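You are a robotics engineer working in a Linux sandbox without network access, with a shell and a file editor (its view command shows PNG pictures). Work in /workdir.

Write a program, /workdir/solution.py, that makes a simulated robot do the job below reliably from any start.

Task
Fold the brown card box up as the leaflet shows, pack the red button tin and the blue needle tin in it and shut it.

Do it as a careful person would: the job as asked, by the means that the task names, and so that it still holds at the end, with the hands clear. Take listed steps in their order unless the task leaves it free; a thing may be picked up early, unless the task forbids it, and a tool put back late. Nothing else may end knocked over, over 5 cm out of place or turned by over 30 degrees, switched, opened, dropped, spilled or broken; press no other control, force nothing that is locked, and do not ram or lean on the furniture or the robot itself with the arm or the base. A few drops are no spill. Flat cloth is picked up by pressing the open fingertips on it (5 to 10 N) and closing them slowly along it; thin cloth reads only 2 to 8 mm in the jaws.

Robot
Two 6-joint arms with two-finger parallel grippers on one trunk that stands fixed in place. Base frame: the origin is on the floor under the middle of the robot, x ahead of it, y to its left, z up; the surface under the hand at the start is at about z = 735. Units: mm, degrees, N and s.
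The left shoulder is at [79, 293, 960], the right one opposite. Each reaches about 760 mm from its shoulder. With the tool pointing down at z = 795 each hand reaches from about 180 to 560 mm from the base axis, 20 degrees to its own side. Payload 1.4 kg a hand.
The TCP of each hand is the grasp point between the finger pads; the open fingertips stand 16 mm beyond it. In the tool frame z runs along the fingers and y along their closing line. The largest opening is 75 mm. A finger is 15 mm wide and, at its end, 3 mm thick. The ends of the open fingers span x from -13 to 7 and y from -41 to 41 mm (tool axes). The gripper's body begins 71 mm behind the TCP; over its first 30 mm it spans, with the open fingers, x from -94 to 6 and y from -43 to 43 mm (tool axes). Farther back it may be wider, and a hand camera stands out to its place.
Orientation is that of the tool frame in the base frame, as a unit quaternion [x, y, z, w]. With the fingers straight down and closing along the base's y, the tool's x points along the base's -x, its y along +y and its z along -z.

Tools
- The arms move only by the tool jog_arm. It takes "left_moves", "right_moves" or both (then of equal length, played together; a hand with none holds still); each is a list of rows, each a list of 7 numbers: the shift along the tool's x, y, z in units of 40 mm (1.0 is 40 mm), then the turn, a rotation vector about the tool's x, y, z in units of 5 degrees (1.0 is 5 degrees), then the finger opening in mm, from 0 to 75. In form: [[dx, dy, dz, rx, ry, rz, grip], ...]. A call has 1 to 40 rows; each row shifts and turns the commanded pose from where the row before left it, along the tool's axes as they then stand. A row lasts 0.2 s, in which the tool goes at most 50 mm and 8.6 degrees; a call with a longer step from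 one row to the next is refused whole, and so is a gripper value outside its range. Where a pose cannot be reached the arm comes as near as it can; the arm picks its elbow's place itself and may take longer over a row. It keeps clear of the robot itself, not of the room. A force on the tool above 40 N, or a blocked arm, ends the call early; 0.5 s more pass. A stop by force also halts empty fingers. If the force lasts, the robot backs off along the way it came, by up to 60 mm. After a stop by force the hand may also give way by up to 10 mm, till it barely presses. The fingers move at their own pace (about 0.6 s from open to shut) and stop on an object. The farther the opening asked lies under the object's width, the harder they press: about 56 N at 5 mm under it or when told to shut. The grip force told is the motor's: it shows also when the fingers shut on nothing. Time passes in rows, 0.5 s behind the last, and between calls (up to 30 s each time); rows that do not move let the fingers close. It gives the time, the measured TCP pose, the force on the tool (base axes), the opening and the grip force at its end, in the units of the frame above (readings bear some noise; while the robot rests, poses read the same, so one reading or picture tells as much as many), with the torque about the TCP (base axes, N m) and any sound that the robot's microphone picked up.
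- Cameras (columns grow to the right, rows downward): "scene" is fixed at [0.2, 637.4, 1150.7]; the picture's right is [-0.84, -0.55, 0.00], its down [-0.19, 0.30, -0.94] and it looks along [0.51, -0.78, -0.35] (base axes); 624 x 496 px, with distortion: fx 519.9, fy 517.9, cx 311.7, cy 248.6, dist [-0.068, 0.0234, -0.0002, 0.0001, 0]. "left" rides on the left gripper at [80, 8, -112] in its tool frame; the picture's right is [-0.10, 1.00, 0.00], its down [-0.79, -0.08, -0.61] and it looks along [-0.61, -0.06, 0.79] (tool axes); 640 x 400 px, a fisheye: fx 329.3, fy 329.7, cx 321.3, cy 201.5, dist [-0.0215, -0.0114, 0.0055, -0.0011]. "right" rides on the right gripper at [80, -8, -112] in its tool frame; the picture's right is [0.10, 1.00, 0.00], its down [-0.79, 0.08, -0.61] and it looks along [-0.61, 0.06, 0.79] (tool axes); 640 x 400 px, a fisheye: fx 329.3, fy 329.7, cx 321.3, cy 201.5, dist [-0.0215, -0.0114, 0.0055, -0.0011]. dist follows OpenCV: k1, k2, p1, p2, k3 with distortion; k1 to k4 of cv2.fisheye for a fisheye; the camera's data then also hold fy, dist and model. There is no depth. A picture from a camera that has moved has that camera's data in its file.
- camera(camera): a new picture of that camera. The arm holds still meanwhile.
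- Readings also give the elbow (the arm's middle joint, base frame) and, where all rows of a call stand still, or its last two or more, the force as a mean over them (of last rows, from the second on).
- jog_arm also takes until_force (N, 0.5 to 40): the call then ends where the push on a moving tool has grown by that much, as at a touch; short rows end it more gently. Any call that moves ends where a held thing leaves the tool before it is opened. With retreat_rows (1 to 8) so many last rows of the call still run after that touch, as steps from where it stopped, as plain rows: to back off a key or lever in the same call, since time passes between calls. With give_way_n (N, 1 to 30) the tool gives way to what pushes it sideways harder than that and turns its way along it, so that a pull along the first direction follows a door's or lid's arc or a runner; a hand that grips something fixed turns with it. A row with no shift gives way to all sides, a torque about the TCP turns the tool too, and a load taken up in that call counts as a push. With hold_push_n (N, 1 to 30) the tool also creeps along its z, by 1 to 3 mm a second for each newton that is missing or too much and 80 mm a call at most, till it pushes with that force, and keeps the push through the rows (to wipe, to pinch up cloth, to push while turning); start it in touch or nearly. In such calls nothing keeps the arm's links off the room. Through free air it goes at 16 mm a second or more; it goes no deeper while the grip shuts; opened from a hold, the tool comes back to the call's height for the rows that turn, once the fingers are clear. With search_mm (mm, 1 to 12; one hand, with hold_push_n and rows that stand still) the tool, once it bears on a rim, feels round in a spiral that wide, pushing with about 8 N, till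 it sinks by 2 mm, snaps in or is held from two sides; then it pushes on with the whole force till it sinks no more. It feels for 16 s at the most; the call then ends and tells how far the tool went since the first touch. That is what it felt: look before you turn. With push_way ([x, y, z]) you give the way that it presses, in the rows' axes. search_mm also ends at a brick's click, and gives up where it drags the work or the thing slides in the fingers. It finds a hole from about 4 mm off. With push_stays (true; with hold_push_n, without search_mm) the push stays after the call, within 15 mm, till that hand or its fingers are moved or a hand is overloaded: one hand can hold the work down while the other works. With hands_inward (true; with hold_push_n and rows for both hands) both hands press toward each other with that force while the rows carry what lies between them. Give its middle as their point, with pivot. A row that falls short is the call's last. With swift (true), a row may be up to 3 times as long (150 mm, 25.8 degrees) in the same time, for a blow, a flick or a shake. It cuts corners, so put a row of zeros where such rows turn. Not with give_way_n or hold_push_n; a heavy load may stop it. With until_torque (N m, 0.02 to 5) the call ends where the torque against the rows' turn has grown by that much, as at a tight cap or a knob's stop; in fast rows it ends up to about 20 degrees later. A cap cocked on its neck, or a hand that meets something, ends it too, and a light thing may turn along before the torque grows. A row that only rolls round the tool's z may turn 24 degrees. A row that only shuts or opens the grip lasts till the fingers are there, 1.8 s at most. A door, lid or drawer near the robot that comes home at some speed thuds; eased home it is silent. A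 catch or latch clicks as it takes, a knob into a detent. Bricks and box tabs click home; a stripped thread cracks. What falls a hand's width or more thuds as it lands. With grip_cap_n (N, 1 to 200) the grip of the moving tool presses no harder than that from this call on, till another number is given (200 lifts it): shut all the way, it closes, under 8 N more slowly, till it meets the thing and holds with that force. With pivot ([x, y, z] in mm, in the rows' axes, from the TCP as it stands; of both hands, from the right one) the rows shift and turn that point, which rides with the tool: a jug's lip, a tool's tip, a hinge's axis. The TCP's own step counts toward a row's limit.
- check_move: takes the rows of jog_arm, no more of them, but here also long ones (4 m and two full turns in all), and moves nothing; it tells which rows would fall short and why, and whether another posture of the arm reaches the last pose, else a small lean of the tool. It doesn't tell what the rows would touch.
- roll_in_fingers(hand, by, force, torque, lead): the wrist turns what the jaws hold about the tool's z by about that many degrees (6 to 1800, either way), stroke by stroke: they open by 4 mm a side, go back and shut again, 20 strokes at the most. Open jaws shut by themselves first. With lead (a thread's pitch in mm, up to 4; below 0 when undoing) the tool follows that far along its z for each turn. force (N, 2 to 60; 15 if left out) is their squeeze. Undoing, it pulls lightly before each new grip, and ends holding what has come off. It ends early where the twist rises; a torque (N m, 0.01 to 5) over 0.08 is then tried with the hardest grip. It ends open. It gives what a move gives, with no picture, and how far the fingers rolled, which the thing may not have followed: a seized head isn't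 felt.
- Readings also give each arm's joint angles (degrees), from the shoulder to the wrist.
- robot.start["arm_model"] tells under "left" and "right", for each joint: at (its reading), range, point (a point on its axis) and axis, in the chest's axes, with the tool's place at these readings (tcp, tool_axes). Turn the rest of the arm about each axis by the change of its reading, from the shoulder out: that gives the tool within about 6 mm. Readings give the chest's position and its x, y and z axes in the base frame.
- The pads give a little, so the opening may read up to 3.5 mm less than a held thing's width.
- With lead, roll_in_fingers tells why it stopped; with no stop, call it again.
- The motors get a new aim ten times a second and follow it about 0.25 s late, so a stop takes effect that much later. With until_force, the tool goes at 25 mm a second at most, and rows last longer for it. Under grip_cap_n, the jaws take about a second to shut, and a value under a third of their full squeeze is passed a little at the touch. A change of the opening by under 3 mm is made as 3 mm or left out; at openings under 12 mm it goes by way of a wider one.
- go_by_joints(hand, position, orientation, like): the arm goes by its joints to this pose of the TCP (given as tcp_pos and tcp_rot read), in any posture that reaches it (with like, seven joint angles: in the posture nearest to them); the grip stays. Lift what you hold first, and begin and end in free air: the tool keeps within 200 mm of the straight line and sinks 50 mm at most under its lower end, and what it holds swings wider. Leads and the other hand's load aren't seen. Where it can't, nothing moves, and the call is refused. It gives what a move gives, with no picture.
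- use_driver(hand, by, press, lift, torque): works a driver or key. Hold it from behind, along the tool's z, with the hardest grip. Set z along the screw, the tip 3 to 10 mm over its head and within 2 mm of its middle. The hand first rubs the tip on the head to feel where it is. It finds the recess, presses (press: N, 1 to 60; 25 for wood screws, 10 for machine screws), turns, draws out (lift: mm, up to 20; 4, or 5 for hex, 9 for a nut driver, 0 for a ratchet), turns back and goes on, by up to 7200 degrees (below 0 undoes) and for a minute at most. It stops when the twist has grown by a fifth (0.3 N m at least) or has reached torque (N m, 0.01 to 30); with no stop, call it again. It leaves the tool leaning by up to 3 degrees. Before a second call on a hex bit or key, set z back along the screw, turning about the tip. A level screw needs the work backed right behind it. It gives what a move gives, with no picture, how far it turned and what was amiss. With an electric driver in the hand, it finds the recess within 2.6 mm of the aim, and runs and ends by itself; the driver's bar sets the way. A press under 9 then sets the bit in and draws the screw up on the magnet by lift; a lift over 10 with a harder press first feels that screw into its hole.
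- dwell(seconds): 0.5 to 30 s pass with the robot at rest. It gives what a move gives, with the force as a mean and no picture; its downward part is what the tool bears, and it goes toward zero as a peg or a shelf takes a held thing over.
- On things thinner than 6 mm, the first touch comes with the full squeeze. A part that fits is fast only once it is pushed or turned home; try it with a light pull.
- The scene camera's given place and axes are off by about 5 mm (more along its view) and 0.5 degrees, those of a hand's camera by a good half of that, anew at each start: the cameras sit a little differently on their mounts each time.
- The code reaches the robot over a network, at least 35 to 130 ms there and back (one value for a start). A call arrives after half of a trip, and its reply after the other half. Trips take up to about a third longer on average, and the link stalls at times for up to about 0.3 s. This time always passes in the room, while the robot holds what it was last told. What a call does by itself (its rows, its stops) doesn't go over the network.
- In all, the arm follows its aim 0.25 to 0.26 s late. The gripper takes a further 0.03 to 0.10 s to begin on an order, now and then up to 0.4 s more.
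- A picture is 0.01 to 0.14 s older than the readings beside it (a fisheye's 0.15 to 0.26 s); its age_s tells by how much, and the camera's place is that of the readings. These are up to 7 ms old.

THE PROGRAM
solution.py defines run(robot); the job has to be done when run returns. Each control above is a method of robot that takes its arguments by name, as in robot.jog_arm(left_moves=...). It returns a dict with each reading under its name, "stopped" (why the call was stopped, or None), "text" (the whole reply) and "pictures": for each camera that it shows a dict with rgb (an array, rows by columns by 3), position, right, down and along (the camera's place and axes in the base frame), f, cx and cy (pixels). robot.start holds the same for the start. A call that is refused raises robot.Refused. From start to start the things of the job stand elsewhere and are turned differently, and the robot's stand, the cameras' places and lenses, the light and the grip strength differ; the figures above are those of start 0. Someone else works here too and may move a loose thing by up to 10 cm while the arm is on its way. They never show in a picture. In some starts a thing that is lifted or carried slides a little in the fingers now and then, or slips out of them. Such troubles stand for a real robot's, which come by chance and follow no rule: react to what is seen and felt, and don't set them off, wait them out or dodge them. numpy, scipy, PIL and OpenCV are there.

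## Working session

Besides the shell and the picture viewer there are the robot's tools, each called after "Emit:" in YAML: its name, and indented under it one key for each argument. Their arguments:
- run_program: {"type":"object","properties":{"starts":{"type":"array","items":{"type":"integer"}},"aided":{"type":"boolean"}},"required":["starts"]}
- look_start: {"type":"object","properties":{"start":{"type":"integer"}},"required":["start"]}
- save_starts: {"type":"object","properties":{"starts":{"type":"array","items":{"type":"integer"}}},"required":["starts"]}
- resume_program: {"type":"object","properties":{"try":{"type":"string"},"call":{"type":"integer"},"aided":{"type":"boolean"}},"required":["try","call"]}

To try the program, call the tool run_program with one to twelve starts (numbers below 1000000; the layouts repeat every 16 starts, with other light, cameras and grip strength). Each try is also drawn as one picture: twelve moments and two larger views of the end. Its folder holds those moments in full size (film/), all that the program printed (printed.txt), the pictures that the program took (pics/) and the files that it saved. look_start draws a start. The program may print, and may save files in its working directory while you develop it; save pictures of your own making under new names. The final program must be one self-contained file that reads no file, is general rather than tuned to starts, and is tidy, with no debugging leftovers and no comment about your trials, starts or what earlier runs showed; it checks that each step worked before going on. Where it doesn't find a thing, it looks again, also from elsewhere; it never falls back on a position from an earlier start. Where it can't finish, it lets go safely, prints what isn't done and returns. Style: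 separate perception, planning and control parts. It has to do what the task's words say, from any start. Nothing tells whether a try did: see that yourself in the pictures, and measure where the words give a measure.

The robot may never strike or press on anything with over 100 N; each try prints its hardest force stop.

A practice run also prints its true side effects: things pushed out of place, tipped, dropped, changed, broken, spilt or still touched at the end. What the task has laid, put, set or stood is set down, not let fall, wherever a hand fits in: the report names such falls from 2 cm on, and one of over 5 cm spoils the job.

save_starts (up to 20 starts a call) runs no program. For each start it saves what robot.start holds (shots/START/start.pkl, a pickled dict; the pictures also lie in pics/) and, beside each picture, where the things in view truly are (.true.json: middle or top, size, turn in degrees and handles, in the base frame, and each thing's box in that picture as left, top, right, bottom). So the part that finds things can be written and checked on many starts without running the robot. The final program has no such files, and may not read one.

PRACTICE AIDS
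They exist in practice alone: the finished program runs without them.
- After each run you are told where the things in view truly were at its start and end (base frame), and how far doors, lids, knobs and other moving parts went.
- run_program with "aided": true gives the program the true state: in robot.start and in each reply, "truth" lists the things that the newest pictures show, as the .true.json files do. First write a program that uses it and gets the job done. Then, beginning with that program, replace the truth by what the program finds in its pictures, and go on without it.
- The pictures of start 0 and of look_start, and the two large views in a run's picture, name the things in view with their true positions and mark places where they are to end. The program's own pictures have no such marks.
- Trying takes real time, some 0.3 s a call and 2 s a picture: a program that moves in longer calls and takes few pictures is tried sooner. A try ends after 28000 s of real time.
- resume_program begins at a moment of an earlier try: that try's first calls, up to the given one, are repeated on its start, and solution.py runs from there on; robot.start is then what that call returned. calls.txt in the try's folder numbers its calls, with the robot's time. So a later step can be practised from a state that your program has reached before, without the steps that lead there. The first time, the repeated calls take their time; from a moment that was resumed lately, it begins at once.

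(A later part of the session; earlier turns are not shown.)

```bash
cd /workdir && cat dev/g_job.py
```

```text
ROOM = 22.0  # mm that a plan should leave round the arms
PRESS_LIMIT = 28.0
CARRY_HEIGHT = 32.0
LOOKOUT_SHIFTS = vec((0, 0, 0), (50, 30, 20), (20, -40, 30))
EDGE_POSTURES = [(way, tilt) for tilt in (15, 25, 35, 45) for way in (1, -1)]


class Bench:
    """Both hands at work on the box. Each hand has its own idea of the box's pose, from its own camera."""

    def __init__(self, arms, box, tins, table):
        self.arms, self.box, self.tins, self.table = arms, box, tins, table
        self.frames = dict.fromkeys(HANDS, box)
        self.folds = dict.fromkeys(PANELS, 0.0)
        self.hold = {}

    def balls(self, hand, steps):
        return np.vstack([arm_balls(hand, step.within(self.box)) for step in steps])

    def ease(self, hand, steps, folds=None):
        """The least room (mm) that steps leave to the furniture, the box's walls and the joints (3 for a degree)."""
        placed = [step.within(self.box) for step in steps]
        balls = [arm_balls(hand, step) for step in placed]
        return min(*(3 * self.arms.leeway(hand, step) for step in placed),
                   *(room_to_furniture(some, self.table) for some in balls),
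                   room_to_card(np.vstack([some[FINGER_BALLS:] for some in balls]), self.box, folds or self.folds) + 12)

    def posture(self, hand, legs_for, options=EDGE_POSTURES, folds=None):
        """Arguments for legs_for that give legs which the arm can take."""
        def room(option):
            return self.ease(hand, steps_of(legs_for(*option)), folds)

        best = choose(options, room, ROOM)
        if room(best) < -5:
            raise Trouble(f"the {hand} arm has no room")
        return best

    def plan_hold(self, hand, spots, busy, bends):
        """Where a hand can hold the card down, clear of the other hand's steps and of the panels they bend."""
        def as_ordered(name, step):
            return arm_balls(name, Step(self.arms.order_for(name, step.within(self.box)), step.grip))

        others = self.balls(OTHER[hand], busy)
        orders = [(step, as_ordered(OTHER[hand], step)) for step in busy]

        def room(step):
            balls = self.balls(hand, [step, step.but(15 * EZ)])
            return min(self.ease(hand, [step, step.above(85)]),
                       room_between(balls, others) - 12,
                       *(room_between(as_ordered(hand, step.braced(other)), order) + 12 for other, order in orders),
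                       *(min(room_to_card(balls, self.box, folds) + 18, 2 * finger_room(step, folds))
                         for folds in (self.folds, {**self.folds, **bends})))

        return choose(holding_steps(hand, self.box, spots), room, ROOM)

    def travel(self, targets, lowest=85.0, margin=0.0):
        """Takes hands up, across with room round them, and down to their targets in the base frame."""
        starts = {hand: self.arms.step[hand].but() for hand in HANDS}

        def crossing(height, aside):
            paths = {hand: [starts[hand]] * 9 for hand in HANDS}
            for hand, target in targets.items():
                first = starts[hand].above(height)
                paths[hand] = [first] + [step.above(height - 5) for step in by_joints(hand, first, target.above(height), aside)]
            return paths

        def room(paths):
            balls = {hand: [arm_balls(hand, step) for step in paths[hand][1:-1]] for hand in HANDS}
            return min(*map(room_between, balls["left"], balls["right"]),
                       *(room_to_card(np.vstack(balls[hand]), self.box, self.folds) - margin for hand in targets),
                       *(room_to_furniture(some, self.table) + 10 for hand in targets for some in balls[hand]),
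                       *(12 * self.arms.leeway(hand, step) for hand in targets for step in paths[hand]))

        options = product(self.box[2, 3] + lowest + vec(0, 45, 95, 145), (0, 10, 20, 30))
        paths = choose((crossing(*option) for option in options), room, ROOM)
        for hand in targets:
            self.hold.pop(hand, None)
        self.arms.follow({hand: [starts[hand], paths[hand][0]] for hand in targets}, 130)
        self.arms.follow({hand: paths[hand][1:] for hand in targets}, 220)
        self.arms.follow({hand: [target] * 3 for hand, target in targets.items()}, 130)
        for hand in targets:
            self.arms.learn_sag(hand)

    def move(self, paths, speed, **options):
        self.arms.follow({hand: [step.within(self.frames[hand]) for step in path] for hand, path in paths.items()},
                         speed, **options)

    def play(self, hand, legs, **options):
        """Runs through some legs; a hand that holds the card braces it against them."""
        for speed, steps in legs:
            if speed == FEELING:
                for step in steps:
                    if np.linalg.norm(self.arms.force(hand)) < PRESS_LIMIT:
                        self.play(hand, [(30, [step])])
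            elif speed:
                holds = {other: [hold.braced(step) for step in steps] for other, hold in self.hold.items()}
                self.move({hand: steps, **holds}, speed, **options)
            else:
                self.arms.wait(steps)

    def approach(self, steps):
        """Brings hands to steps at the box, where they take their bearings; a hand without one is parked."""
        self.travel({**PARKED, **{hand: step.within(self.box) for hand, step in steps.items()}})
        for hand in steps:
            self.locate(self.arms.view(hand))

    def work(self, hand, legs, spots, bends):
        """One hand runs through some legs while the other holds the card down on one of the spots."""
        other = OTHER[hand]
        hold = self.plan_hold(other, spots, steps_of(legs)[::2], bends)
        self.approach({hand: legs[0][1][0], other: hold.but(15 * EZ)})
        self.move({other: [hold.but(), hold]}, 40)
        self.hold[other] = hold
        self.play(hand, legs[1:], grip_cap_n=25)

    def locate(self, view):
        """Corrects a hand's idea of the box's pose by a close view from its camera."""
        tool = self.arms.tool(view.name)

        def scene_for(p):
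            frame = self.box @ table_pose(*p[:4])
            return [inverse(frame) @ tool @ pose(axes=turn(p[4:])) @ inverse(tool) @ view.pose], self.folds

        p, _, (search,) = fit_edges([view], scene_for, [5, 5, 3, 2, 0.4, 0.4, 0.4], [12, 8, 4, 2, 1])
        self.frames[view.name] = self.box @ table_pose(*p[:4])
        if (search.sure > 0.4).sum() < 0.4 * len(search.sure) or far_apart(self.frames[view.name], self.box, 14, 5):
            raise Trouble("the box is not where it was")

    def overview(self, focus, shift):
        """Views from both hands of a place in the box's frame."""
        def lookout(hand):
            def room(step):
                return min(self.ease(hand, [step.within(inverse(self.box))]),
                           room_to_card(arm_balls(hand, step), self.box, self.folds))

            middle = apply(self.box, focus * (1, 1, 0)) + shift
            stands = product((180, 240), (140, 200), ((-70, 0), (-90, 15), (-30, 0)))
            return choose((Step(pose(middle + (x, SIGN[hand] * y, z), aim(0, tilt)), 0) for z, y, (x, tilt) in stands),
                          room, ROOM)

        self.travel({hand: lookout(hand) for hand in HANDS})
        return [self.arms.view(hand) for hand in HANDS]

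    def look(self, guesses=({},)):
        """Reads the box's pose and folds anew. The guesses tell how panels may have come to stand."""
        focus = np.mean([np.zeros(3)] + [Hinge(name, self.folds).pivot for name in list(guesses[0])[-1:]], 0)
        readings = []
        for shift in LOOKOUT_SHIFTS:
            views = self.overview(focus, shift)
            readings.append(read_box(views, self.box, self.folds, guesses))
            if readings[-1][2] > 0.55:
                break
        box, folds, share = max(readings, key=lambda reading: reading[2])
        if share < 0.35:
            raise Trouble("the box is not to be seen")
        self.box, self.folds = box, folds
        self.tins.update(find_tins(views, self.table.height))
        return views

    def look_for_tins(self):
        views = self.look()
        for shift in LOOKOUT_SHIFTS:
            self.travel({hand: step.but(2 * shift * (1, 1, 0)) for hand, step in PARKED.items()})
            tins = find_tins(views + [self.arms.view(camera) for camera in ("scene", *HANDS)], self.table.height)
            if len(tins) == len(TINS):
                self.tins = tins
                return
        raise Trouble("a tin is not to be seen")

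    def slide(self, goal):
        """Draws the box over the table to a new pose, by one of its side walls."""
        motions = [inverse(self.box) @ frame for frame in way_between(self.table, self.box, goal, self.folds)]

        def legs_for(hand, way, tilt):
            pinch = pinch_step(Hinge(hand + " side", self.folds), 0, 26, way, tilt, 36)
            drawn = [pinch.but(2 * EZ, grip=0).within(motion) for motion in motions]
            return [(120, [pinch.above(70)]), (80, [pinch] + [pinch.but(grip=0)] * 6), (70, drawn),
                    (60, [pinch.but(grip=0).within(motions[-1])] + [pinch.within(motions[-1])] * 3)]

        options = [(hand, *posture) for posture in EDGE_POSTURES for hand in HANDS]
        hand, *posture = choose(options, lambda option: self.ease(option[0], steps_of(legs_for(*option))), ROOM)
        legs = legs_for(hand, *posture)
        self.approach({hand: legs[0][1][0]})
        self.play(hand, legs[1:], grip_cap_n=15)
        self.box = goal

    def plan_grasp(self, name, hand, tilt, place, play):
        """The room for the best grasp on a tin at a pose in the box's frame, and that grasp."""
        def room(step):
            fingers = apply(self.box @ step.tool, finger_points(step.grip, 0)[::4])
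            low = fingers[fingers[:, 2] < self.table.height + 30]
            gaps = [room_to_tin(low, other, self.tins[other]) for other in self.tins if other != name]
            gaps.append(finger_room(step, self.folds))
            return min(self.ease(hand, [step, step.above(70)]), ROOM - 2 + 2 * min(gaps))

        steps = [grasp_step(place, heading, tilt, TINS[name].width + play) for heading in TINS[name].turns]
        return max(((room(step), step) for step in steps), key=lambda option: option[0])

    def carry_tin(self, name, goal, gate=None):
        """Takes a tin and sets it down at a pose in the box's frame; over a wall it goes from a gate beside it."""
        def grasps(hand, tilt):
            return (self.plan_grasp(name, hand, tilt, inverse(self.box) @ self.tins[name], 21),
                    self.plan_grasp(name, hand, tilt, goal, 6))

        hands = HANDS if self.tins[name][1, 3] > 0 else HANDS[::-1]
        hand, tilt = choose(product(hands, (5, 15, 25, 35, 45)), lambda o: min(room for room, _ in grasps(*o)), ROOM)
        (room, take), (_, put) = grasps(hand, tilt)
        if room < 0:
            raise Trouble(f"the {name} tin is out of reach")
        self.travel({**PARKED, hand: take.within(self.box).above(self.table.height + 65)})
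        self.take_tin(name, hand, tilt)
        held, self.frames[hand] = put.but(grip=0), self.box
        try:
            if gate is None:
                self.haul(name, hand, held.above(CARRY_HEIGHT))
                way = []
            else:
                waiting = held.but(gate - goal[:3, 3])
                self.haul(name, hand, waiting.above(CARRY_HEIGHT))
                self.locate(self.arms.view(OTHER[hand]))
                way = [waiting.above(72)] * 2 + [held.above(72)] * 3
            if not self.holds(hand, name):
                raise Trouble(f"the {name} tin has slipped out")
            self.move({hand: way + [held.above(CARRY_HEIGHT), held.but(14 * EZ), held.but(8 * EZ)]}, 130)
            self.move({hand: [held.but(force=-5 * EZ)] * 2 + [put] * 4}, 25)
        except Trouble:
            if self.holds(hand, name):
                self.put_down(hand)
            raise

    def holds(self, hand, name):
        return abs(self.arms.opening(hand) - TINS[name].width + 2) < 5

    def take_tin(self, name, hand, tilt):
        """The hand, which is over the tin, looks at it and grips it."""
        seen, fit = find_tin([self.arms.view(hand)], name, self.tins[name][:3, 3], 45)
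        if fit < 0.55:
            raise Trouble(f"the {name} tin is not where it was")
        take = self.plan_grasp(name, hand, tilt, inverse(self.box) @ seen, 21)[1].within(self.box)
        self.travel({hand: take}, 60)
        self.arms.follow({hand: [take.but(grip=0)] * 6}, grip_cap_n=25)
        if not self.holds(hand, name):
            raise Trouble(f"the {name} tin is not in the jaws")

    def haul(self, name, hand, target):
        """Carries a tin round the box to a step, low over the table wherever there is a way."""
        last = target.within(self.box)
        first = self.arms.step[hand].above(last.tip[2])
        tin = apply(inverse(grasp_step(np.eye(4), 0, 5, 0).tool), TINS[name].solid)
        other = arm_balls(OTHER[hand], self.arms.step[OTHER[hand]])

        def room_at(step):
            balls = arm_balls(hand, step.but(grip=TINS[name].width))
            return min(room_to_card(np.vstack([balls, as_balls(apply(step.tool, tin))]), self.box, self.folds) + 10,
                       room_between(balls, other), room_to_furniture(balls, self.table) + 10,
                       self.table.room(step.tip[None])[0], 12 * self.arms.leeway(hand, step))

        def room(detour):
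            return min(ROOM, *map(room_at, haul_steps(hand, first, last, detour)[:-1])) - 0.18 * detour[2]

        detours = [np.zeros(3)]
        if far_apart(first.tool, last.tool, 110, 360):
            detours += [turn(angle * EZ) @ (size, 0, rise)
                        for rise, size, angle in product((0, 120), (40, 80, 120), range(0, 360, 45))]
        steps = haul_steps(hand, first, last, choose(detours, room, ROOM))
        self.arms.follow({hand: [first] * 2 + steps + [last] * 2}, 150)

    def put_down(self, hand):
        """Lowers what a hand holds till it bears on something."""
        step = self.arms.step[hand]
        with suppress(Trouble):
            self.arms.follow({hand: [step.but((self.table.height + 3 - step.tip[2]) * EZ)]}, 25, until_force=12)


TRIES = 6


def went_well(what, act, recover):
    try:
        act()
    except Trouble as trouble:
        print(f"{what}: {trouble}")
        recover()
        return False
    return True


def insist(what, done, act, recover, look):
    """Acts and looks till a step is done; done is told the number of the tries so far."""
    for tries in range(TRIES):
        if done(tries):
            return
        went_well(what, act, recover)
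        if not any(went_well(what, look, recover) for _ in range(2)):
            raise Unfinished(what)
    if not done(TRIES):
        raise Unfinished(what)


class Job(Bench):
    """The steps of the leaflet."""

    def __init__(self, *state):
        super().__init__(*state)
        self.lid_hand, self.stations = plan_stations(self.table)
        self.front_hand = OTHER[self.lid_hand]
        self.route = list(self.stations)
        self.bent = {}

    def stages(self):
        stages = [partial(self.side, hand) for hand in HANDS]
        for hand, station in ((self.lid_hand, "first ears"), (self.front_hand, "last ears")):
            stages += [partial(self.ear, hand, "front", station, 86, 72),
                       partial(self.ear, OTHER[hand], "back", station, 76, 68)]
        stages += [self.front, self.seat]
        stages += [partial(self.ear, hand, "back", "wings", 95, 89) for hand in HANDS]
        stages += [partial(self.wing, hand) for hand in HANDS]
        return stages + [self.flap, self.back, partial(self.pack, "blue"), partial(self.pack, "red"), self.shut]

    def recover(self):
        self.hold.clear()
        self.arms.back_off(self.table.height + 90)

    def fold(self, what, station, done, act, expected, *others):
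        """Folds at a station till it is done; the expected folds and other likely ones guide the look after it."""
        before = {}

        def attempt():
            before.update({name: self.folds[name] for name in expected})
            self.go_to(station)
            act()
            self.folds.update(expected)

        insist(what, done, attempt, self.recover, lambda: self.look([expected, before, *others]))

    def go_to(self, station):
        """Brings the box to a station, after putting aside the tins that are in its way."""
        if station:
            self.route = self.route[self.route.index(station):]
        stops = [self.box] + [self.stations[name] for name in self.route]
        frames = [frame for start, goal in zip(stops, stops[1:]) for frame in way_between(self.table, start, goal, self.folds)]
        swept = self.table.distance_to([apply(frame, solid) for frame in frames for solid in panel_solids(self.folds)])
        for name, tin in TINS.items():
            insist(f"putting the {name} tin aside",
                   lambda tries: self.inside(name) or self.table.at(swept, apply(self.tins[name], tin.solid)).min() > 32 - 6 * tries,
                   lambda: self.carry_tin(name, inverse(self.box) @ plan_depot(self.table, swept, name, self.tins[name])),
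                   self.recover, self.look_for_tins)
        if station:
            goal = self.stations[station]
            insist("moving the box", lambda tries: not far_apart(self.box, goal, 30 + 10 * tries, 10 + 2 * tries),
                   lambda: self.slide(goal), self.recover, self.look)

    def overbend(self, name, rest, usual):
        """How far to bend a panel for it to stay at rest: farther if it has sprung back from the usual angle."""
        last = self.bent.get(name, 0)
        further = (rest - self.folds[name]) / 0.6 if last >= usual and self.folds[name] > rest / 2 else 0
        self.bent[name] = min(max(last, usual) + min(further, 20), 176)
        return self.bent[name]

    def crease(self, hand, name, along, rest, usual, spots):
        start, top = self.folds[name], self.overbend(name, rest, usual)

        def legs_for(way, tilt):
            bite = hook_legs(name, along, Hinge(name, {}).length, edge_axes(name, way, tilt, 10), 12, 45)
            return (bite if start < 12 else []) + crease_legs(name, along, way, tilt, max(start - 4, 8), top)

        self.work(hand, legs_for(*self.posture(hand, legs_for)), spots, {name: top})

    def side(self, hand):
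        name = hand + " side"
        self.fold(f"folding up the {name}", None, lambda tries: self.folds[name] > 88 - 2 * tries,
                  lambda: self.crease(hand, name, 0, 90, 166, [(0, -y * SIGN[hand]) for y in (25, 12, 0)]),
                  {name: 90, hand + " front ear": -35, hand + " back ear": -35})

    def ear(self, hand, end, station, rest, least):
        name, s = f"{hand} {end} ear", SIGN[hand]

        def act():
            top = self.overbend(name, rest, 10 + 1.58 * rest)
            spots = [(45, -30 * s), (100, -30 * s)] if end == "front" else [(-35, -30 * s), (-25, -15 * s), (-10, -25 * s)]
            self.work(hand, ear_legs(hand, end, self.folds[name] - 8, top), spots, {})

        self.fold(f"folding in the {name}", station, lambda tries: self.folds[name] > least - 2 * tries, act, {name: rest})

    def front(self):
        hand = self.front_hand
        along = 40 * SIGN[hand]
        spots = [(44, 0), (38, 0), (44, 0.3 * along)]

        def curl():
            return self.folds["top"] + self.folds["inner"]

        def is_lifted(tries):
            return self.folds["front"] > 30 if curl() > 18 else front_slope(self.folds) > 8 - 0.7 * tries

        def hook_for(way, tilt):
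            return hook_legs("front", along, Hinge("front", {}).length, edge_axes("front", way, tilt, 10), 6, 50)

        def lift():
            legs_for = partial(heave_legs, along) if curl() > 18 else hook_for
            self.work(hand, legs_for(*self.posture(hand, legs_for)), spots, {"front": 50})

        def roll_and_lock():
            self.fold("lifting the front wall", "front", is_lifted, lift, {"front": 52 if curl() > 18 else 15})
            roll_for = partial(righting_legs if curl() > 70 else roll_over_legs, along, self.folds)
            posture = self.posture(hand, roll_for)
            self.work(hand, roll_for(*posture), spots, {"front": 90})
            self.lock(hand, partial(lock_step, along, *posture))

        self.fold("locking the front wall", "front",
                  lambda tries: is_locked(self.folds) and (self.arms.clicks >= TABS or tries > 2), roll_and_lock,
                  {"front": 90, "top": 85, "inner": 95}, *({"front": 51, "top": 50, "inner": inner} for inner in (32, 66)))

    def lock(self, hand, jaws):
        """Squeezes the front wall's halves together and works the tabs down into their slots till they click.

        Leaning over the box, the shut jaws draw the inner half down; leaning out, they ease tabs that drag on the floor.
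        """
        def squeeze(steps, force):
            with suppress(LostHold):
                self.play(hand, [(30, steps)], grip_cap_n=force)

        for height, first in ((10, 0), (27, 6), (27, 9), (27, 9), (27, 12)):
            at = partial(jaws, height)
            squeeze([at(first, 26 - first)] + [at(first)] * 8, 25)
            if not 5.5 < self.arms.opening(hand) < 30:
                raise Trouble("the front wall has not rolled over")
            squeeze([at(first)] * 7, 200)
            for lean in (first + 8, first + 12):
                if self.arms.opening(hand) > 11.5 + first / 4:
                    squeeze([at(lean - 4)] + [at(lean)] * 6 + [at(lean - 4)] + [at(first)] * 5, 200)
            for lean in (0, -6, -10, -14):
                squeeze([at(lean + 2)] + [at(lean)] * 5, 200)
                if self.arms.clicks >= TABS:
                    break
            squeeze([at(lean).but(grip=22)] * 4, 25)
            squeeze([at(lean * share, 26).but(-5 * EX) for share in (0.7, 0.35, 0, 0, 0)], 25)
            if self.arms.clicks >= TABS:
                break
        self.play(hand, [(80, [jaws(70, 0, 30).but(-5 * EX)])])

    def press(self, what, done, legs_for, postures, expected):
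        """Presses a part of the box home, at least once."""
        pressed = []

        def act():
            hand = self.front_hand
            legs = legs_for(*self.posture(hand, legs_for, postures))
            self.approach({hand: legs[0][1][0]})
            self.play(hand, legs[1:])
            pressed.append(what)

        self.fold(what, None, lambda tries: pressed and done(self.folds), act, expected)

    def seat(self):
        postures = [(75 * (not sway), heading, sway) for sway in (0, 20, -20) for heading in (0, 180)]
        self.press("pressing the front wall home", is_locked, seat_legs, postures, {})

    def wing(self, hand):
        name = hand + " wing"
        along = (190 - PANELS[name].pivot[0]) * PANELS[name].axis[0]
        self.fold(f"folding up the lid's {name}", "wings", lambda tries: self.folds[name] > 90 - 2 * tries,
                  lambda: self.crease(hand, name, along, 94, 165, [(190, -y * SIGN[hand]) for y in (25, 40, 10)]), {name: 94})

    def flap(self):
        """The flap is left springy: its friction on the front wall is what keeps the box shut."""
        self.fold("folding up the lid's flap", "lid", lambda tries: self.folds["flap"] > 54 - 3 * tries,
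                  lambda: self.crease(self.lid_hand, "flap", 0, 62, 108, [(160, 0), (140, 0), (185, 0)]), {"flap": 65})

    def back(self):
        hand = self.lid_hand

        def lift():
            options = [(side + " wing", self.folds, way, -tilt * way * SIGN[side])
                       for tilt in (25, 15, 35, 5) for side in (hand, OTHER[hand]) for way in (1, -1)]
            self.work(hand, lift_legs(*self.posture(hand, lift_legs, options)), [(0, 0), (-20, 0), (20, 0), (35, 0)], {"back": 40})

        def push_up():
            self.fold("lifting the lid", "lid", lambda tries: Hinge("flap", self.folds).pivot[2] > 15 - tries, lift,
                      {"back": 6, "lid": 4})
            raise_for = partial(raise_legs, self.folds)
            spots = [(-20, 0), (-35, 0), (-35, 40 * SIGN[hand]), (-35, -40 * SIGN[hand])]
            self.work(hand, raise_for(*self.posture(hand, raise_for)), spots, {"back": 90, "lid": 14})

        self.fold("folding up the back wall", "lid", lambda tries: self.folds["back"] > 25, push_up, {"back": 41, "lid": 8})

    def inside(self, name, margin=0.0):
        corners = apply(inverse(self.box) @ self.tins[name], TINS[name].solid)
        return np.abs(corners[:, :2]).max() < HALF + 5 - margin

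    def pack(self, name):
        s = SIGN[self.lid_hand]
        spots = {"blue": [(0, 29 * s, 0), (0, -29 * s, 0), (22, 0, 90), (-20, 0, 90)],
                 "red": [(x, -s * y, 0) for y in (33, -33, 0) for x in (0, 33, -28)]}[name]
        set_down = []

        def room(place):
            corners = apply(self.box @ place, TINS[name].solid)
            rim = np.linspace(corners, np.roll(corners, 1, 0), 5).reshape(-1, 3)
            return min(room_to_tin(rim, other, self.tins[other]) for other in TINS if other != name)

        def act():
            source = apply(inverse(self.box), self.tins[name][:3, 3])
            gate = min((vec(-15, 135 * s, 0), vec(-140, 0, 0)), key=lambda place: np.linalg.norm(place - source))
            goal = choose((table_pose(x, y, CARD / 2, yaw) for x, y, yaw in spots), room, 8)
            self.carry_tin(name, goal, None if self.inside(name) else gate)
            set_down.append(name)

        insist(f"packing the {name} tin", lambda tries: (set_down or tries > 3) and self.inside(name, 14 - tries),
               act, self.recover, self.look_for_tins)

    def shut(self):
        shut = {"back": 88, "lid": 92}
        self.fold("shutting the box", "lid", lambda tries: is_shut(self.folds, 12), self.close_lid,
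                  {**shut, "flap": 88}, {"back": 54, "lid": 50, "flap": 65})
        self.folds["flap"] = 88
        self.press("pressing the lid home", partial(is_shut, gape=5), home_legs, EDGE_POSTURES, shut)

    def close_lid(self):
        rear, fore = self.lid_hand, self.front_hand
        lower_for = partial(lower_legs, self.folds)
        posture = self.posture(rear, lower_for, folds=LOCKED)
        lowering = lower_for(*posture)
        press, leave, ready, (_, bending), (_, sinking), (_, parting) = tuck_legs(*self.posture(fore, tuck_legs, folds=LOCKED))
        self.approach({rear: lowering[0][1][0], fore: press[1][0].but(15 * EZ)})
        self.frames[rear][2, 3] = self.box[2, 3]  # the back of the lid tells that hand little about heights
        self.play(fore, [press])
        self.play(rear, lowering[1:3])
        self.play(fore, [leave])
        self.play(rear, lowering[3:])
        self.play(fore, [ready])
        self.move({fore: bending, rear: [closing_step(70, *posture, 0.8 * step.force[0]) for step in bending]}, 50)
        self.move({fore: sinking, rear: [closing_step(lid, *posture, 3) for lid in (72, 75, 78)]}, 20)
        self.move({fore: parting, rear: [closing_step(81, *posture)]}, 60)
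        home = closing_step(91, *posture)
        self.play(rear, [(30, [closing_step(86, *posture), home]), SET_PAUSE,
                         (30, [home.but(10 * EZ + 5 * EX)]), (80, [home.but(70 * EZ + 25 * EX)])])
```

```bash
cd /workdir && cat dev/e_plan.py
```

```text
# ---------------------------------------------------------------------------
# Planning: paths of the fingertips, in the box's frame unless said otherwise
# ---------------------------------------------------------------------------

CREASE_MOMENT = 1.25  # N mm for each mm of a crease
HOLD_FORCE = 20.0
TIP_Z = 16.0
FINGER_BALLS = 6
SET_PAUSE = (0, 5.0)  # a leg of so many seconds in which a crease takes its set
FEELING = -1  # for a leg's speed: its steps are taken one by one, as long as the hand does not press hard
STAND_FRONT, STAND_TOP = 150.0, 890.0  # the plate that carries the arms


class Step:
    """A true tool pose with the jaws' opening and the force to exert at a point of the tool."""

    def __init__(self, tool, grip, force=(0, 0, 0), point=(0, 0, TIP_Z)):
        self.tool, self.grip, self.force, self.point = tool, grip, vec(*force), vec(*point)

    @property
    def tip(self):
        return apply(self.tool, self.point)

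    def within(self, frame):
        return Step(frame @ self.tool, self.grip, frame[:3, :3] @ self.force, self.point)

    def but(self, shift=(0, 0, 0), grip=None, force=(0, 0, 0)):
        return Step(pose(shift) @ self.tool, self.grip if grip is None else grip, force, self.point)

    def braced(self, against):
        return self.but(force=self.force - (0.8, 0.8, 0) * against.force)

    def above(self, height):
        return self.but(max(0, height - self.tip[2]) * EZ)


def aim(heading, tilt, roll=0.0):
    """Tool axes for fingers that lean from straight down toward a heading."""
    return turn(heading * EZ) @ turn(-tilt * EY) @ np.diag([-1.0, 1, -1]) @ turn(roll * EZ)


def bearing(direction):
    return atan2(direction[1], direction[0])


def between(table, key):
    """Interpolates the rows of a table by their first column."""
    keys, *columns = np.transpose(table)
    return [np.interp(key, keys, column) for column in columns]


def choose(options, score, enough):
    """The first option that scores enough, else the best one."""
    tried = []
    for option in options:
        tried.append((score(option), option))
        if tried[-1][0] >= enough:
            break
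    return max(tried, key=lambda entry: entry[0])[1]


PARKED = {hand: Step(pose((290, 300 * SIGN[hand], 930), aim(0, 3)), 75) for hand in HANDS}


def by_joints(hand, first, last, aside=0.0):
    """Steps from one step to another along the arm's joints, swinging so many degrees to its own side meanwhile."""
    a, b = joints_for(hand, first.tool), joints_for(hand, last.tool)
    shares = np.linspace(0, 1, 9)[1:]
    swings = aside * np.minimum(1, 4 * np.minimum(shares, 1 - shares))
    if aside:
        shares = np.clip(1.34 * shares - 0.17, 0, 1)
    return [Step(tool_pose(hand, a + share * (b - a) - swing * np.eye(6)[0]), last.grip)
            for share, swing in zip(shares, swings)]


def survey_steps(hand, box):
    """Postures of many kinds from which a hand's camera sees the blank."""
    steps = []
    for swing, tilt, roll, distance, x in ((0, 25, 0, 330, 30), (50, 35, 0, 270, 30), (0, 40, -70, 250, 0),
                                           (-45, 40, -30, 250, -30), (0, 25, 60, 260, 0)):
        axes = aim(bearing(box[:3, 3] - ARM_ROOT[hand]) + SIGN[hand] * swing, tilt, SIGN[hand] * roll)
        eye = apply(box, (x, 0, 0)) - distance * axes @ unit((-0.4, 0, 0.9))
        eye[0] += max(0, 400 - box[0, 3])
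        steps.append(Step(pose(eye - axes @ CAMERA_MOUNT[hand][:3, 3], axes), 75))
    return [step for step in steps if joint_margin(hand, step.tool) > 4 and step.tip[2] > box[2, 3] + 45]


def arm_balls(hand, step):
    """Rows of centre and radius of balls that cover fingers, gripper, camera and forearm (base frame)."""
    balls = vec(*[(x, s * (step.grip / 2 + y), z, r) for x, y, z, r in ((0, 1, 8, 8), (-8, 4, -15, 16), (-18, 8, -45, 26))
                  for s in (1, -1)],
                *[(x, y, -84, 25) for x in (-77, -44, -11) for y in (-26, 26)],
                (-44, 0, -125, 36), (-44, 0, -166, 38), (20, 0, -122, 10), (50, 0, -120, 12),
                (87, 9 * SIGN[hand], -119, 20))
    balls[:, :3] = apply(step.tool, balls[:, :3])
    _, points, directions = arm_chain(hand, joints_for(hand, step.tool))
    links = np.vstack([np.linspace(points[2], points[3], 6), points[4] + 55 * SIGN[hand] * directions[4]])
    return np.vstack([balls, np.column_stack([links, np.full(len(links), 44)])])


def as_balls(points):
    return np.pad(points, ((0, 0), (0, 1)))


def room_between(a, b):
    return (np.linalg.norm(a[:, None, :3] - b[:, :3], axis=2) - a[:, None, 3] - b[:, 3]).min()


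def room_to_furniture(balls, table):
    """Distance of the balls from the robot's stand, the table top and whatever stands far out on it."""
    x, _, z, radius = balls.T
    stand = np.hypot(np.maximum(x - STAND_FRONT, 0), np.maximum(z - STAND_TOP, 0))
    things = np.where(x > 450, np.maximum(table.room(balls), z - table.height - 200), np.inf)
    return min((np.minimum(stand, things) - radius).min(), (z - radius)[FINGER_BALLS:].min() - table.height)


def room_to_card(balls, box, folds):
    """Distance of the balls from the panels that stand off the table."""
    room = np.inf
    for name, frame in panel_frames(folds).items():
        if frame[2, 2] < 0.95:
            outline = PANELS[name].outline
            local = apply(inverse(box @ frame), balls[:, :3])
            nearest = np.clip(local, (*outline.min(0), 0), (*outline.max(0), 0))
            room = min(room, (np.linalg.norm(local - nearest, axis=1) - balls[:, 3]).min())
    return room


def finger_points(opening, finger):
    """Points on the four long edges of a finger (of both if finger is 0), in tool axes."""
    back = np.arange(0, 70, 1.5)
    thick, wide = np.interp(back, (0, 14, 78), (2.2, 5.3, 32)), np.interp(back, (0, 16, 78), (-5, -13, -62))
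    return np.concatenate([np.column_stack([x + 0 * back, s * (opening / 2 + y + 0 * back), TIP_Z - back])
                           for s in ((finger,) if finger else (1, -1)) for x in (7, wide) for y in (0, thick)])


def finger_room(step, folds):
    """Distance of the fingers from the panels that stand off the table."""
    return room_to_card(as_balls(apply(step.tool, finger_points(step.grip, 0)[::3])), np.eye(4), folds)


def tip_at(place, axes, opening=0.0, finger=0, force=(0, 0, 0)):
    """The step that has the lower corner of a fingertip at a place."""
    point = vec(7 if axes[2, 0] <= 0.05 else -5, finger * opening / 2, TIP_Z)
    return Step(pose(place - axes @ point, axes), opening, force, point)


class Hinge:
    """Where a panel's crease lies and how the panel stands, for given folds."""

    def __init__(self, name, folds, angle=None):
        panel = self.panel = PANELS[name]
        self.frame = panel_frames(folds if angle is None else {**folds, name: angle})[name]
        self.pivot = apply(self.frame, panel.pivot)
        self.axis, self.outward, self.inward = (self.frame[:3, :3] @ v for v in (panel.axis, panel.outward, EZ))
        self.width = np.linalg.norm(panel.outline[0] - panel.outline[1])
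        self.moment = CREASE_MOMENT * self.width
        self.length = ((PANELS["inner" if name in ("front", "top") else name].outline - panel.pivot[:2]) @ panel.outward[:2]).max()

    def spot(self, along, radius):
        return self.pivot + along * self.axis + radius * self.outward


def edge_axes(name, way, tilt, lean):
    """Jaws across a flat panel's crease; the fingers tilt one way along it and lean in over the rim."""
    axis = PANELS[name].axis
    return turn(-lean * axis) @ aim(bearing(way * axis), tilt)


def hook_step(hinge, along, radius, axes, bite, lift, opening=75):
    """One open finger's tip digs into the panel's cut edge and carries it by friction."""
    finger = np.sign(axes[:, 1] @ hinge.panel.outward)
    force = lift * hinge.inward - bite * hinge.outward
    return tip_at(hinge.spot(along, radius - 0.45 * bite) - hinge.inward, axes, opening, finger, force)


def hook_legs(name, along, radius, axes, bite, top):
    """Legs (speed, steps) that land beside a flat panel, bite its edge and bend it off the table."""
    def at(angle, bite, lift, out=0):
        return hook_step(Hinge(name, {}, angle), along, radius + out, axes, bite, lift)

    lift = Hinge(name, {}).moment / radius
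    sink = pose(-EZ)
    arc = [0, 3, 6, 9, 12, 16, *range(20, top + 1, 5)]
    return [(120, [at(0, 0, 0, 3).but(13 * EZ)]),
            (30, [at(0, 0, 0, 3).within(sink), at(0, 0, -5, 3).within(sink)]),
            (60, [at(0, bite, -5).within(sink)]),
            (100, [at(angle, np.interp(angle, (30, 60), (bite, 5)), lift * min(1, angle / 8)) for angle in arc]),
            (60, [at(top, 0, 0), at(top, 0, 0, 15)])]


def push_step(hinge, along, radius, depth, axes, load=1.0, bite=0.0, opening=0.0, finger=0):
    """A finger bears on a panel's rim or outer face, with its tip so deep beyond the rim."""
    points = apply(tip_at(np.zeros(3), axes, opening, finger).tool, finger_points(opening, finger))
    swing = np.arange(0, 140, 2.0)[:, None]
    tips = -depth * (cos(swing) * hinge.outward + sin(swing) * hinge.inward)
    placed = points + tips[:, None]
    free = np.argmin(((placed @ hinge.outward < 0) & (placed @ hinge.inward > 0)).any(1))
    place = hinge.spot(along, radius) - CARD / 2 * hinge.inward + tips[free]
    lever = radius if swing[free] > 25 else radius - depth
    return tip_at(place, axes, opening, finger, load * hinge.moment / lever * hinge.inward - bite * hinge.outward)


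def crease_legs(name, along, way, tilt, start, top):
    """Legs that get one finger under a panel that stands off the table, bend it over and let it come back."""
    radius, outward = Hinge(name, {}).length, PANELS[name].outward
    gap_below = radius * sin(start)

    def at(angle, load, bite=0.0):
        axes = edge_axes(name, way, tilt, np.interp(angle, (20, 100), (18, 32)))
        depth = np.interp(angle, (45, 70), (min(10, gap_below), 9))
        return push_step(Hinge(name, {}, angle), along, radius, depth, axes, load, bite, 30, np.sign(axes[:, 1] @ outward))

    first = at(start, 0)
    down = -EZ * (gap_below < 10)
    load = 1.3 if start < 40 else 0.5  # a crease that has been bent before is limp
    arc = np.interp(np.arange(14), (0, 4, 13), (start, start + 24, min(top, 140)))
    return [(120, [first.but(5 * outward + 13 * EZ)] * 3),
            (30, [first.but(5 * outward + down), first.but(5 * outward + down, force=4 * down)]),
            (60, [first.but(-3 * outward + down, force=3 * down - 9 * outward * (start < 40))]),
            (70, [at(angle, load * min(1, k / 2), np.interp(angle, (25, 80), (10, 0))) for k, angle in enumerate(arc)]),
            (FEELING, [at(angle, 1.3, 1) for angle in np.arange(top, 140, -3.5)[::-1]]),
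            SET_PAUSE,
            (70, [at(*pair) for pair in zip(np.linspace(top - 10, top / 2 - 8, 5), (0.7, 0.4, 0.2, 0, 0))])]


def touch_step(hinge, along, radius, axes, load, opening=0.0, finger=0):
    """A finger bears on a panel's outer face, with its tip over the given spot."""
    points = apply(tip_at(np.zeros(3), axes, opening, finger).tool, finger_points(opening, finger))
    over = (np.abs(points @ hinge.axis + along) < hinge.width / 2) & (points @ hinge.outward + radius < hinge.length)
    place = hinge.spot(along, radius) - (CARD / 2 + (points[over] @ hinge.inward).max()) * hinge.inward
    return tip_at(place, axes, opening, finger, load * hinge.moment / radius * hinge.inward)


# The ear's angle, the fingers' lean forward and inward, and the heading of their broad back. The
# tip has to bear low and far from the crease, or the side wall gives way instead of the ear.
EAR_POSTURES = {"front": [(0, 5, 38, 90), (45, 22, 28, 90), (90, 28, 12, 90), (140, 30, 2, 90)],
                "back": [(0, 20, 30, 0), (55, 8, 32, 0), (90, 10, 12, 10), (140, 10, 6, 40)]}


def ear_legs(hand, end, start, top):
    name, s = f"{hand} {end} ear", SIGN[hand]

    def at(angle, load):
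        hinge = Hinge(name, {hand + " side": 90}, angle)
        forward, inward, heading = between(EAR_POSTURES[end], angle)
        height = np.interp(angle * (load == 1), (70, 140), (15, 7))
        axes = turn((-s * inward, -forward, 0)) @ aim(-s * heading, 0)
        return touch_step(hinge, (height - 25) * hinge.axis[2], hinge.length - 13, axes, load)

    return [(120, [at(start - 22, 0)]),
            (70, [at(start, 0)] + [at(angle, 1) for angle in np.linspace(start, top, 14)]),
            SET_PAUSE,
            (70, [at(*pair) for pair in zip(np.linspace(top - 10, top / 2 - 12, 5), (0.5, 0.2, 0, 0, 0))])]


def roll_over_legs(along, folds, way, tilt):
    """Legs that raise the front wall and roll its inner half over, with one finger left behind the wall."""
    rim = Hinge("front", {}).length
    start = front_slope(folds)

    def raising(angle, load):
        depth = np.interp(angle, (30, 85), (min(10, rim * sin(start) - 1), 24))
        return push_step(Hinge("front", {}, angle), along, rim, depth, edge_axes("front", way, tilt, 30), load)

    def rolling(angle):
        top = min(0.85 * angle, 92)
        hinge = Hinge("inner", {"front": 92, "top": top}, angle - top)
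        axes = edge_axes("front", way, tilt, np.interp(angle, (0, 70), (30, 0)))
        radius = np.interp(angle, (65, 120), (26, 36))
        opening = touch_step(hinge, along, radius, axes, 1).tip[0] + HALF + np.interp(angle, (0, 60, 140), (0, 14, 6))
        return touch_step(hinge, along, radius, axes, 0.9, max(0, opening), np.sign(axes[0, 1]))

    return [(120, [raising(start, 0).but(-15 * EX)]),
            (80, [raising(start, 0)] + [raising(angle, 1) for angle in np.linspace(start, 92, 9)]),
            (50, [rolling(angle) for angle in range(20, 141, 10)])]


def heave_legs(along, way, tilt):
    """Legs that bend the front wall up by its outer crease, for when the strip beyond that has curled."""
    def at(angle, load):
        hinge = Hinge("front", {}, angle)
        force = load * (4.5 * hinge.inward - np.interp(angle, (20, 70), (8, 0)) * hinge.outward)
        return tip_at(hinge.spot(along, 42) - 2 * hinge.inward, edge_axes("front", way, tilt, 35), force=force)

    return [(120, [at(4, 0).but(4 * EZ - 75 * EX)]),
            (60, [at(4, 0)] + [at(angle, 1) for angle in np.linspace(4, 92, 11)]),
            SET_PAUSE,
            (60, [at(angle, 0) for angle in (80, 60, 40)] + [at(40, 0).but(-35 * EX)])]


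def righting_legs(along, folds, way, tilt):
    """Legs that stand a curled front wall up with one finger and bring the other down on its inner half."""
    def at(angle, height=40, lean=35, opening=75):
        axes = edge_axes("front", way, tilt, lean)
        return tip_at(Hinge("front", {}, angle).spot(along, height) - 2 * EX, axes, opening, -np.sign(axes[0, 1]),
                      np.interp(angle, (55, 90), (0, 4)) * EX)

    return [(120, [at(folds["front"] - 15).but()]),
            (60, [at(angle) for angle in np.linspace(folds["front"], 92, 4)]),
            (40, [at(92, 40, 35, 42)] * 3 + [at(92, 36, 15, 40), at(92, 22, 0, 34)])]


def front_slope(folds):
    """The angle at which the rim of the front wall's strip stands off the table."""
    return folds["front"] + 0.53 * folds["top"] + 0.46 * folds["inner"]


def lock_step(along, way, tilt, height, lean, opening=0.0):
    """The jaws stand across both halves of the front wall; leaning over the box, they also hold it down."""
    place = vec(-71.5 + 0.2 * min(lean, 0) + 0.14 * opening, along, height)
    return tip_at(place, edge_axes("front", way, tilt, lean), opening, force=0.9 * min(lean, 0) * EZ)


def press_legs(step, *forces):
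    """Legs that press something home from above, with rising forces."""
    first, *harder = [step.but(force=-force * EZ) for force in forces]
    return [(120, [step.but(18 * EZ)]), (30, [step, first]), (FEELING, harder), SET_PAUSE, (30, [step.but(8 * EZ)])]


def seat_legs(opening, heading, sway):
    """The fingertips lie across the front wall's top and press its tabs down into their slots."""
    place = pose((-70.5, 0, WALL + CARD / 2), turn(sway * EX) @ aim(heading, 0))
    return press_legs(Step(place @ pose((-1, 0, -TIP_Z)), opening), 24, 28, 32, 35)


def home_legs(way, tilt):
    """One finger presses the lid down till the other meets the front wall's top."""
    return press_legs(tip_at(vec(-60, 0, WALL + CARD / 2), edge_axes("front", way, tilt, 0), 24), 10)


def steps_of(legs):
    return [step for speed, steps in legs if speed for step in steps]


def holding_steps(hand, box, spots):
    """Ways to hold the card down with the shut fingers."""
    root = apply(inverse(box), ARM_ROOT[hand])
    for tilt, swing, roll in product((25, 35, 45), (10, 45, -25, 75, -55), (0, 40, -40, 80, -80)):
        for spot in spots:
            place = vec(*spot, 0)
            axes = aim(bearing(place - root) - SIGN[hand] * swing, tilt, SIGN[hand] * roll)
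            yield tip_at(place, axes, force=-HOLD_FORCE * EZ)


def pinch_step(hinge, along, radius, way, tilt, opening):
    """The jaws stand across an upright wall."""
    axes = aim(bearing(way * hinge.axis), tilt)
    return tip_at(hinge.spot(along, radius), axes, opening)


def lift_legs(wing, folds, way, tilt):
    """Legs that take the lid by a wing and bend it off the table."""
    pinch = pinch_step(Hinge(wing, {wing: 90}), 0, 16, way, tilt, 36)
    lifted = [pinch.but(grip=0).within(panel_frames({"back": back, "lid": lid})["lid"])
              for back, lid in np.linspace((folds["back"], folds["lid"]), (34, 14), 6)]
    return [(120, [lifted[0].but(45 * EZ, grip=36)]), (80, [lifted[0].but(grip=36)] + lifted[:1] * 6), (70, lifted),
            (0, 2.0), (80, [lifted[-1].but(grip=36)] * 4 + [lifted[-1].but(-30 * lifted[-1].tool[:3, 2], grip=36)])]


def lid_step(back, lid, depth, way, tilt, load=1.0, lean=38.0, opening=0.0):
    hinge = Hinge("lid", {"back": back}, lid)
    axes = edge_axes("lid", way, tilt, lean)
    return push_step(hinge, 0, hinge.length, depth, axes, load, 0, opening, -np.sign(axes[0, 1]))


def flap_step(lid, flap, way, tilt, load=1.0):
    return touch_step(Hinge("flap", {"back": 90, "lid": lid}, flap), 0, 24, edge_axes("front", way, tilt, 42), 0.6 * load)


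def raise_legs(folds, way, tilt):
    """Legs that get under the lid's rim, push the back wall upright and let it come back."""
    depth = min(22, Hinge("flap", folds).pivot[2] - 3)
    stages = np.linspace((folds["back"], folds["lid"], depth), (90, 14, 28), 9)
    first = lid_step(*stages[0], way, tilt, 0)
    easing = [lid_step(back, 3, 25, way, tilt, 0) for back in (80, 65, 50, 35)]
    return [(120, [first.but(55 * EX)]), (90, [first] + [lid_step(*stage, way, tilt) for stage in stages]),
            SET_PAUSE, (90, easing + [easing[-1].but(40 * EX)])]


def lower_legs(folds, way, tilt):
    """Legs that swing the lid over till its flap hangs just above the front wall.

    On the way one finger slides down the lid while the jaws open, so that the other backs the back wall.
    """
    def at(back, lid, depth, opening=0.0, load=1.0):
        return lid_step(back, max(lid, min(folds["lid"], 54)), depth, way, tilt, load, 35, opening)

    start = (folds["back"], folds["lid"], 25)
    first = at(*start, load=0)
    return [(120, [first.but(-25 * Hinge("lid", folds).inward + 10 * EX)]),
            (90, [first] + [at(*stage) for stage in np.linspace(start, (91, 18, 35), 5)]),
            (70, [at(91, 24, 58, 30), at(91, 30, 80, 60), at(91, 38, 80, 75), at(91, 46, 80, 75), at(90, 54, 80, 75)]),
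            (40, [at(90, 62, 80, 75), at(90, 70, 80, 75)])]


def closing_step(lid, way, tilt, push=0.0):
    """The lid's hand goes on from the end of the lowering; it also pushes toward the front."""
    step = lid_step(90, lid, 80, way, tilt, lean=np.interp(lid, (70, 90), (35, 28)), opening=75)
    return step.but(force=step.force - push * EX)


def tuck_legs(way, tilt):
    """Legs that hold the front wall down, leave it, bend the lid's flap in, follow it down and leave it."""
    axes = edge_axes("front", way, tilt, 40)
    press = tip_at(vec(-75, 0, WALL + CARD / 2), axes, 8, -np.sign(axes[0, 1]), (4, 0, -14))
    bending = [flap_step(70, flap, way, tilt, np.interp(flap, (60, 100), (0, 1))) for flap in np.linspace(40, 112, 8)]
    sinking = [flap_step(lid, flap, way, tilt) for lid, flap in ((73, 109), (77, 107), (80, 104))]
    return [(40, [press.but(), press]),
            (80, [press.but(), press.but(5 * EZ - 5 * EX), press.but(10 * EZ - 40 * EX)]),
            (80, [press.but(40 * EZ - 40 * EX), flap_step(70, 25, way, tilt, 0).but(-10 * EX)]),
            (50, bending), (40, sinking),
            (60, [sinking[-1].but(6 * EZ - 10 * EX), sinking[-1].but(25 * EZ - 40 * EX)])]


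def grasp_step(place, heading, tilt, opening):
    """The jaws stand across a tin that lies at a pose."""
    axes, pad = aim(heading, tilt), vec(0, 0, 10)
    return Step(place @ pose(12 * EZ - axes @ pad, axes), opening)


def haul_steps(hand, first, last, detour):
    """A level way from one step to another (base frame) that bulges by a detour."""
    steps = by_joints(hand, first, last)
    bulges = np.sqrt(np.abs(sin(np.linspace(0, 180, len(steps) + 1)[1:])))
    return [step.but(bulge * detour + (last.tip[2] - step.tip[2]) * EZ) for step, bulge in zip(steps, bulges)]


def room_to_tin(points, name, place):
    """How far the nearest of some points is from a tin, seen from above."""
    hull = cv2.convexHull(apply(place, TINS[name].solid)[:, :2].astype(np.float32))
    return min(-cv2.pointPolygonTest(hull, (float(x), float(y)), True) for x, y, _ in points)


# Where the arms can best work on each part of the box: x, y and the turn toward the hand that takes the lid.
STATIONS = {"first ears": (380, 0, -30), "last ears": (380, 0, 30), "front": (430, 0, 55), "wings": (350, 0, 0), "lid": (400, -60, 68)}


def settle(table, wanted, folds, turns=(0,)):
    """The pose next to a wanted one at which the box lies on the bare table, and its drawback in mm."""
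    rim = np.vstack([apply(frame, PANELS[name].rim) for name, frame in panel_frames(folds).items()])
    shifts = np.mgrid[-80:81:10, -100:101:10, :1].reshape(3, -1).T
    options = []
    for angle in turns:
        frame = wanted @ table_pose(0, 0, 0, angle)
        crowding = np.maximum(25 - table.room(apply(frame, rim) + shifts[:, None]), 0).max(1)
        drawback = 8 * crowding + np.linalg.norm(shifts, axis=1) + 4 * abs(angle)
        options.append((pose(shifts[drawback.argmin()]) @ frame, drawback.min()))
    return min(options, key=lambda option: option[1])


def plan_stations(table):
    """The hand that takes the lid, and the box's pose at each station."""
    plans = []
    walls = {name: 90 for name in PANELS if name.endswith(("side", "ear"))}
    for hand, reluctance in (("right", 0), ("left", 200)):
        found = {name: settle(table, table_pose(x, SIGN[hand] * y, table.height + CARD / 2, SIGN[hand] * yaw),
                              {**walls, "front": 90 * (name != "front")}, range(-20, 21, 5))
                 for name, (x, y, yaw) in STATIONS.items()}
        plans.append((reluctance + sum(drawback for _, drawback in found.values()), hand,
                      {name: frame for name, (frame, _) in found.items()}))
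    return min(plans, key=lambda plan: plan[0])[1:]


def way_between(table, start, goal, folds):
    """Poses through which the box can be drawn without meeting anything."""
    return [start, *(settle(table, blend(start, goal, k / 6), {**folds, "front": 90})[0] for k in range(1, 6)), goal]


def plan_depot(table, swept, name, place):
    """The nearest place for a tin that is within easy reach and out of the box's way."""
    places, radius = TableMap.PLACES, TINS[name].radius
    reach = np.linalg.norm(places - ARM_ROOT["left" if place[1, 3] > 0 else "right"][:2], axis=2)
    lack = np.max([radius + 55 - swept, radius + 35 - table.depth, reach - 590, 260 - places[..., 0]], 0)
    cost = 20 * lack.clip(0) + (reach - 450).clip(0) + np.linalg.norm(places - place[:2, 3], axis=2)
    return pose((*places.reshape(-1, 2)[cost.argmin()], table.height), place[:3, :3])
```

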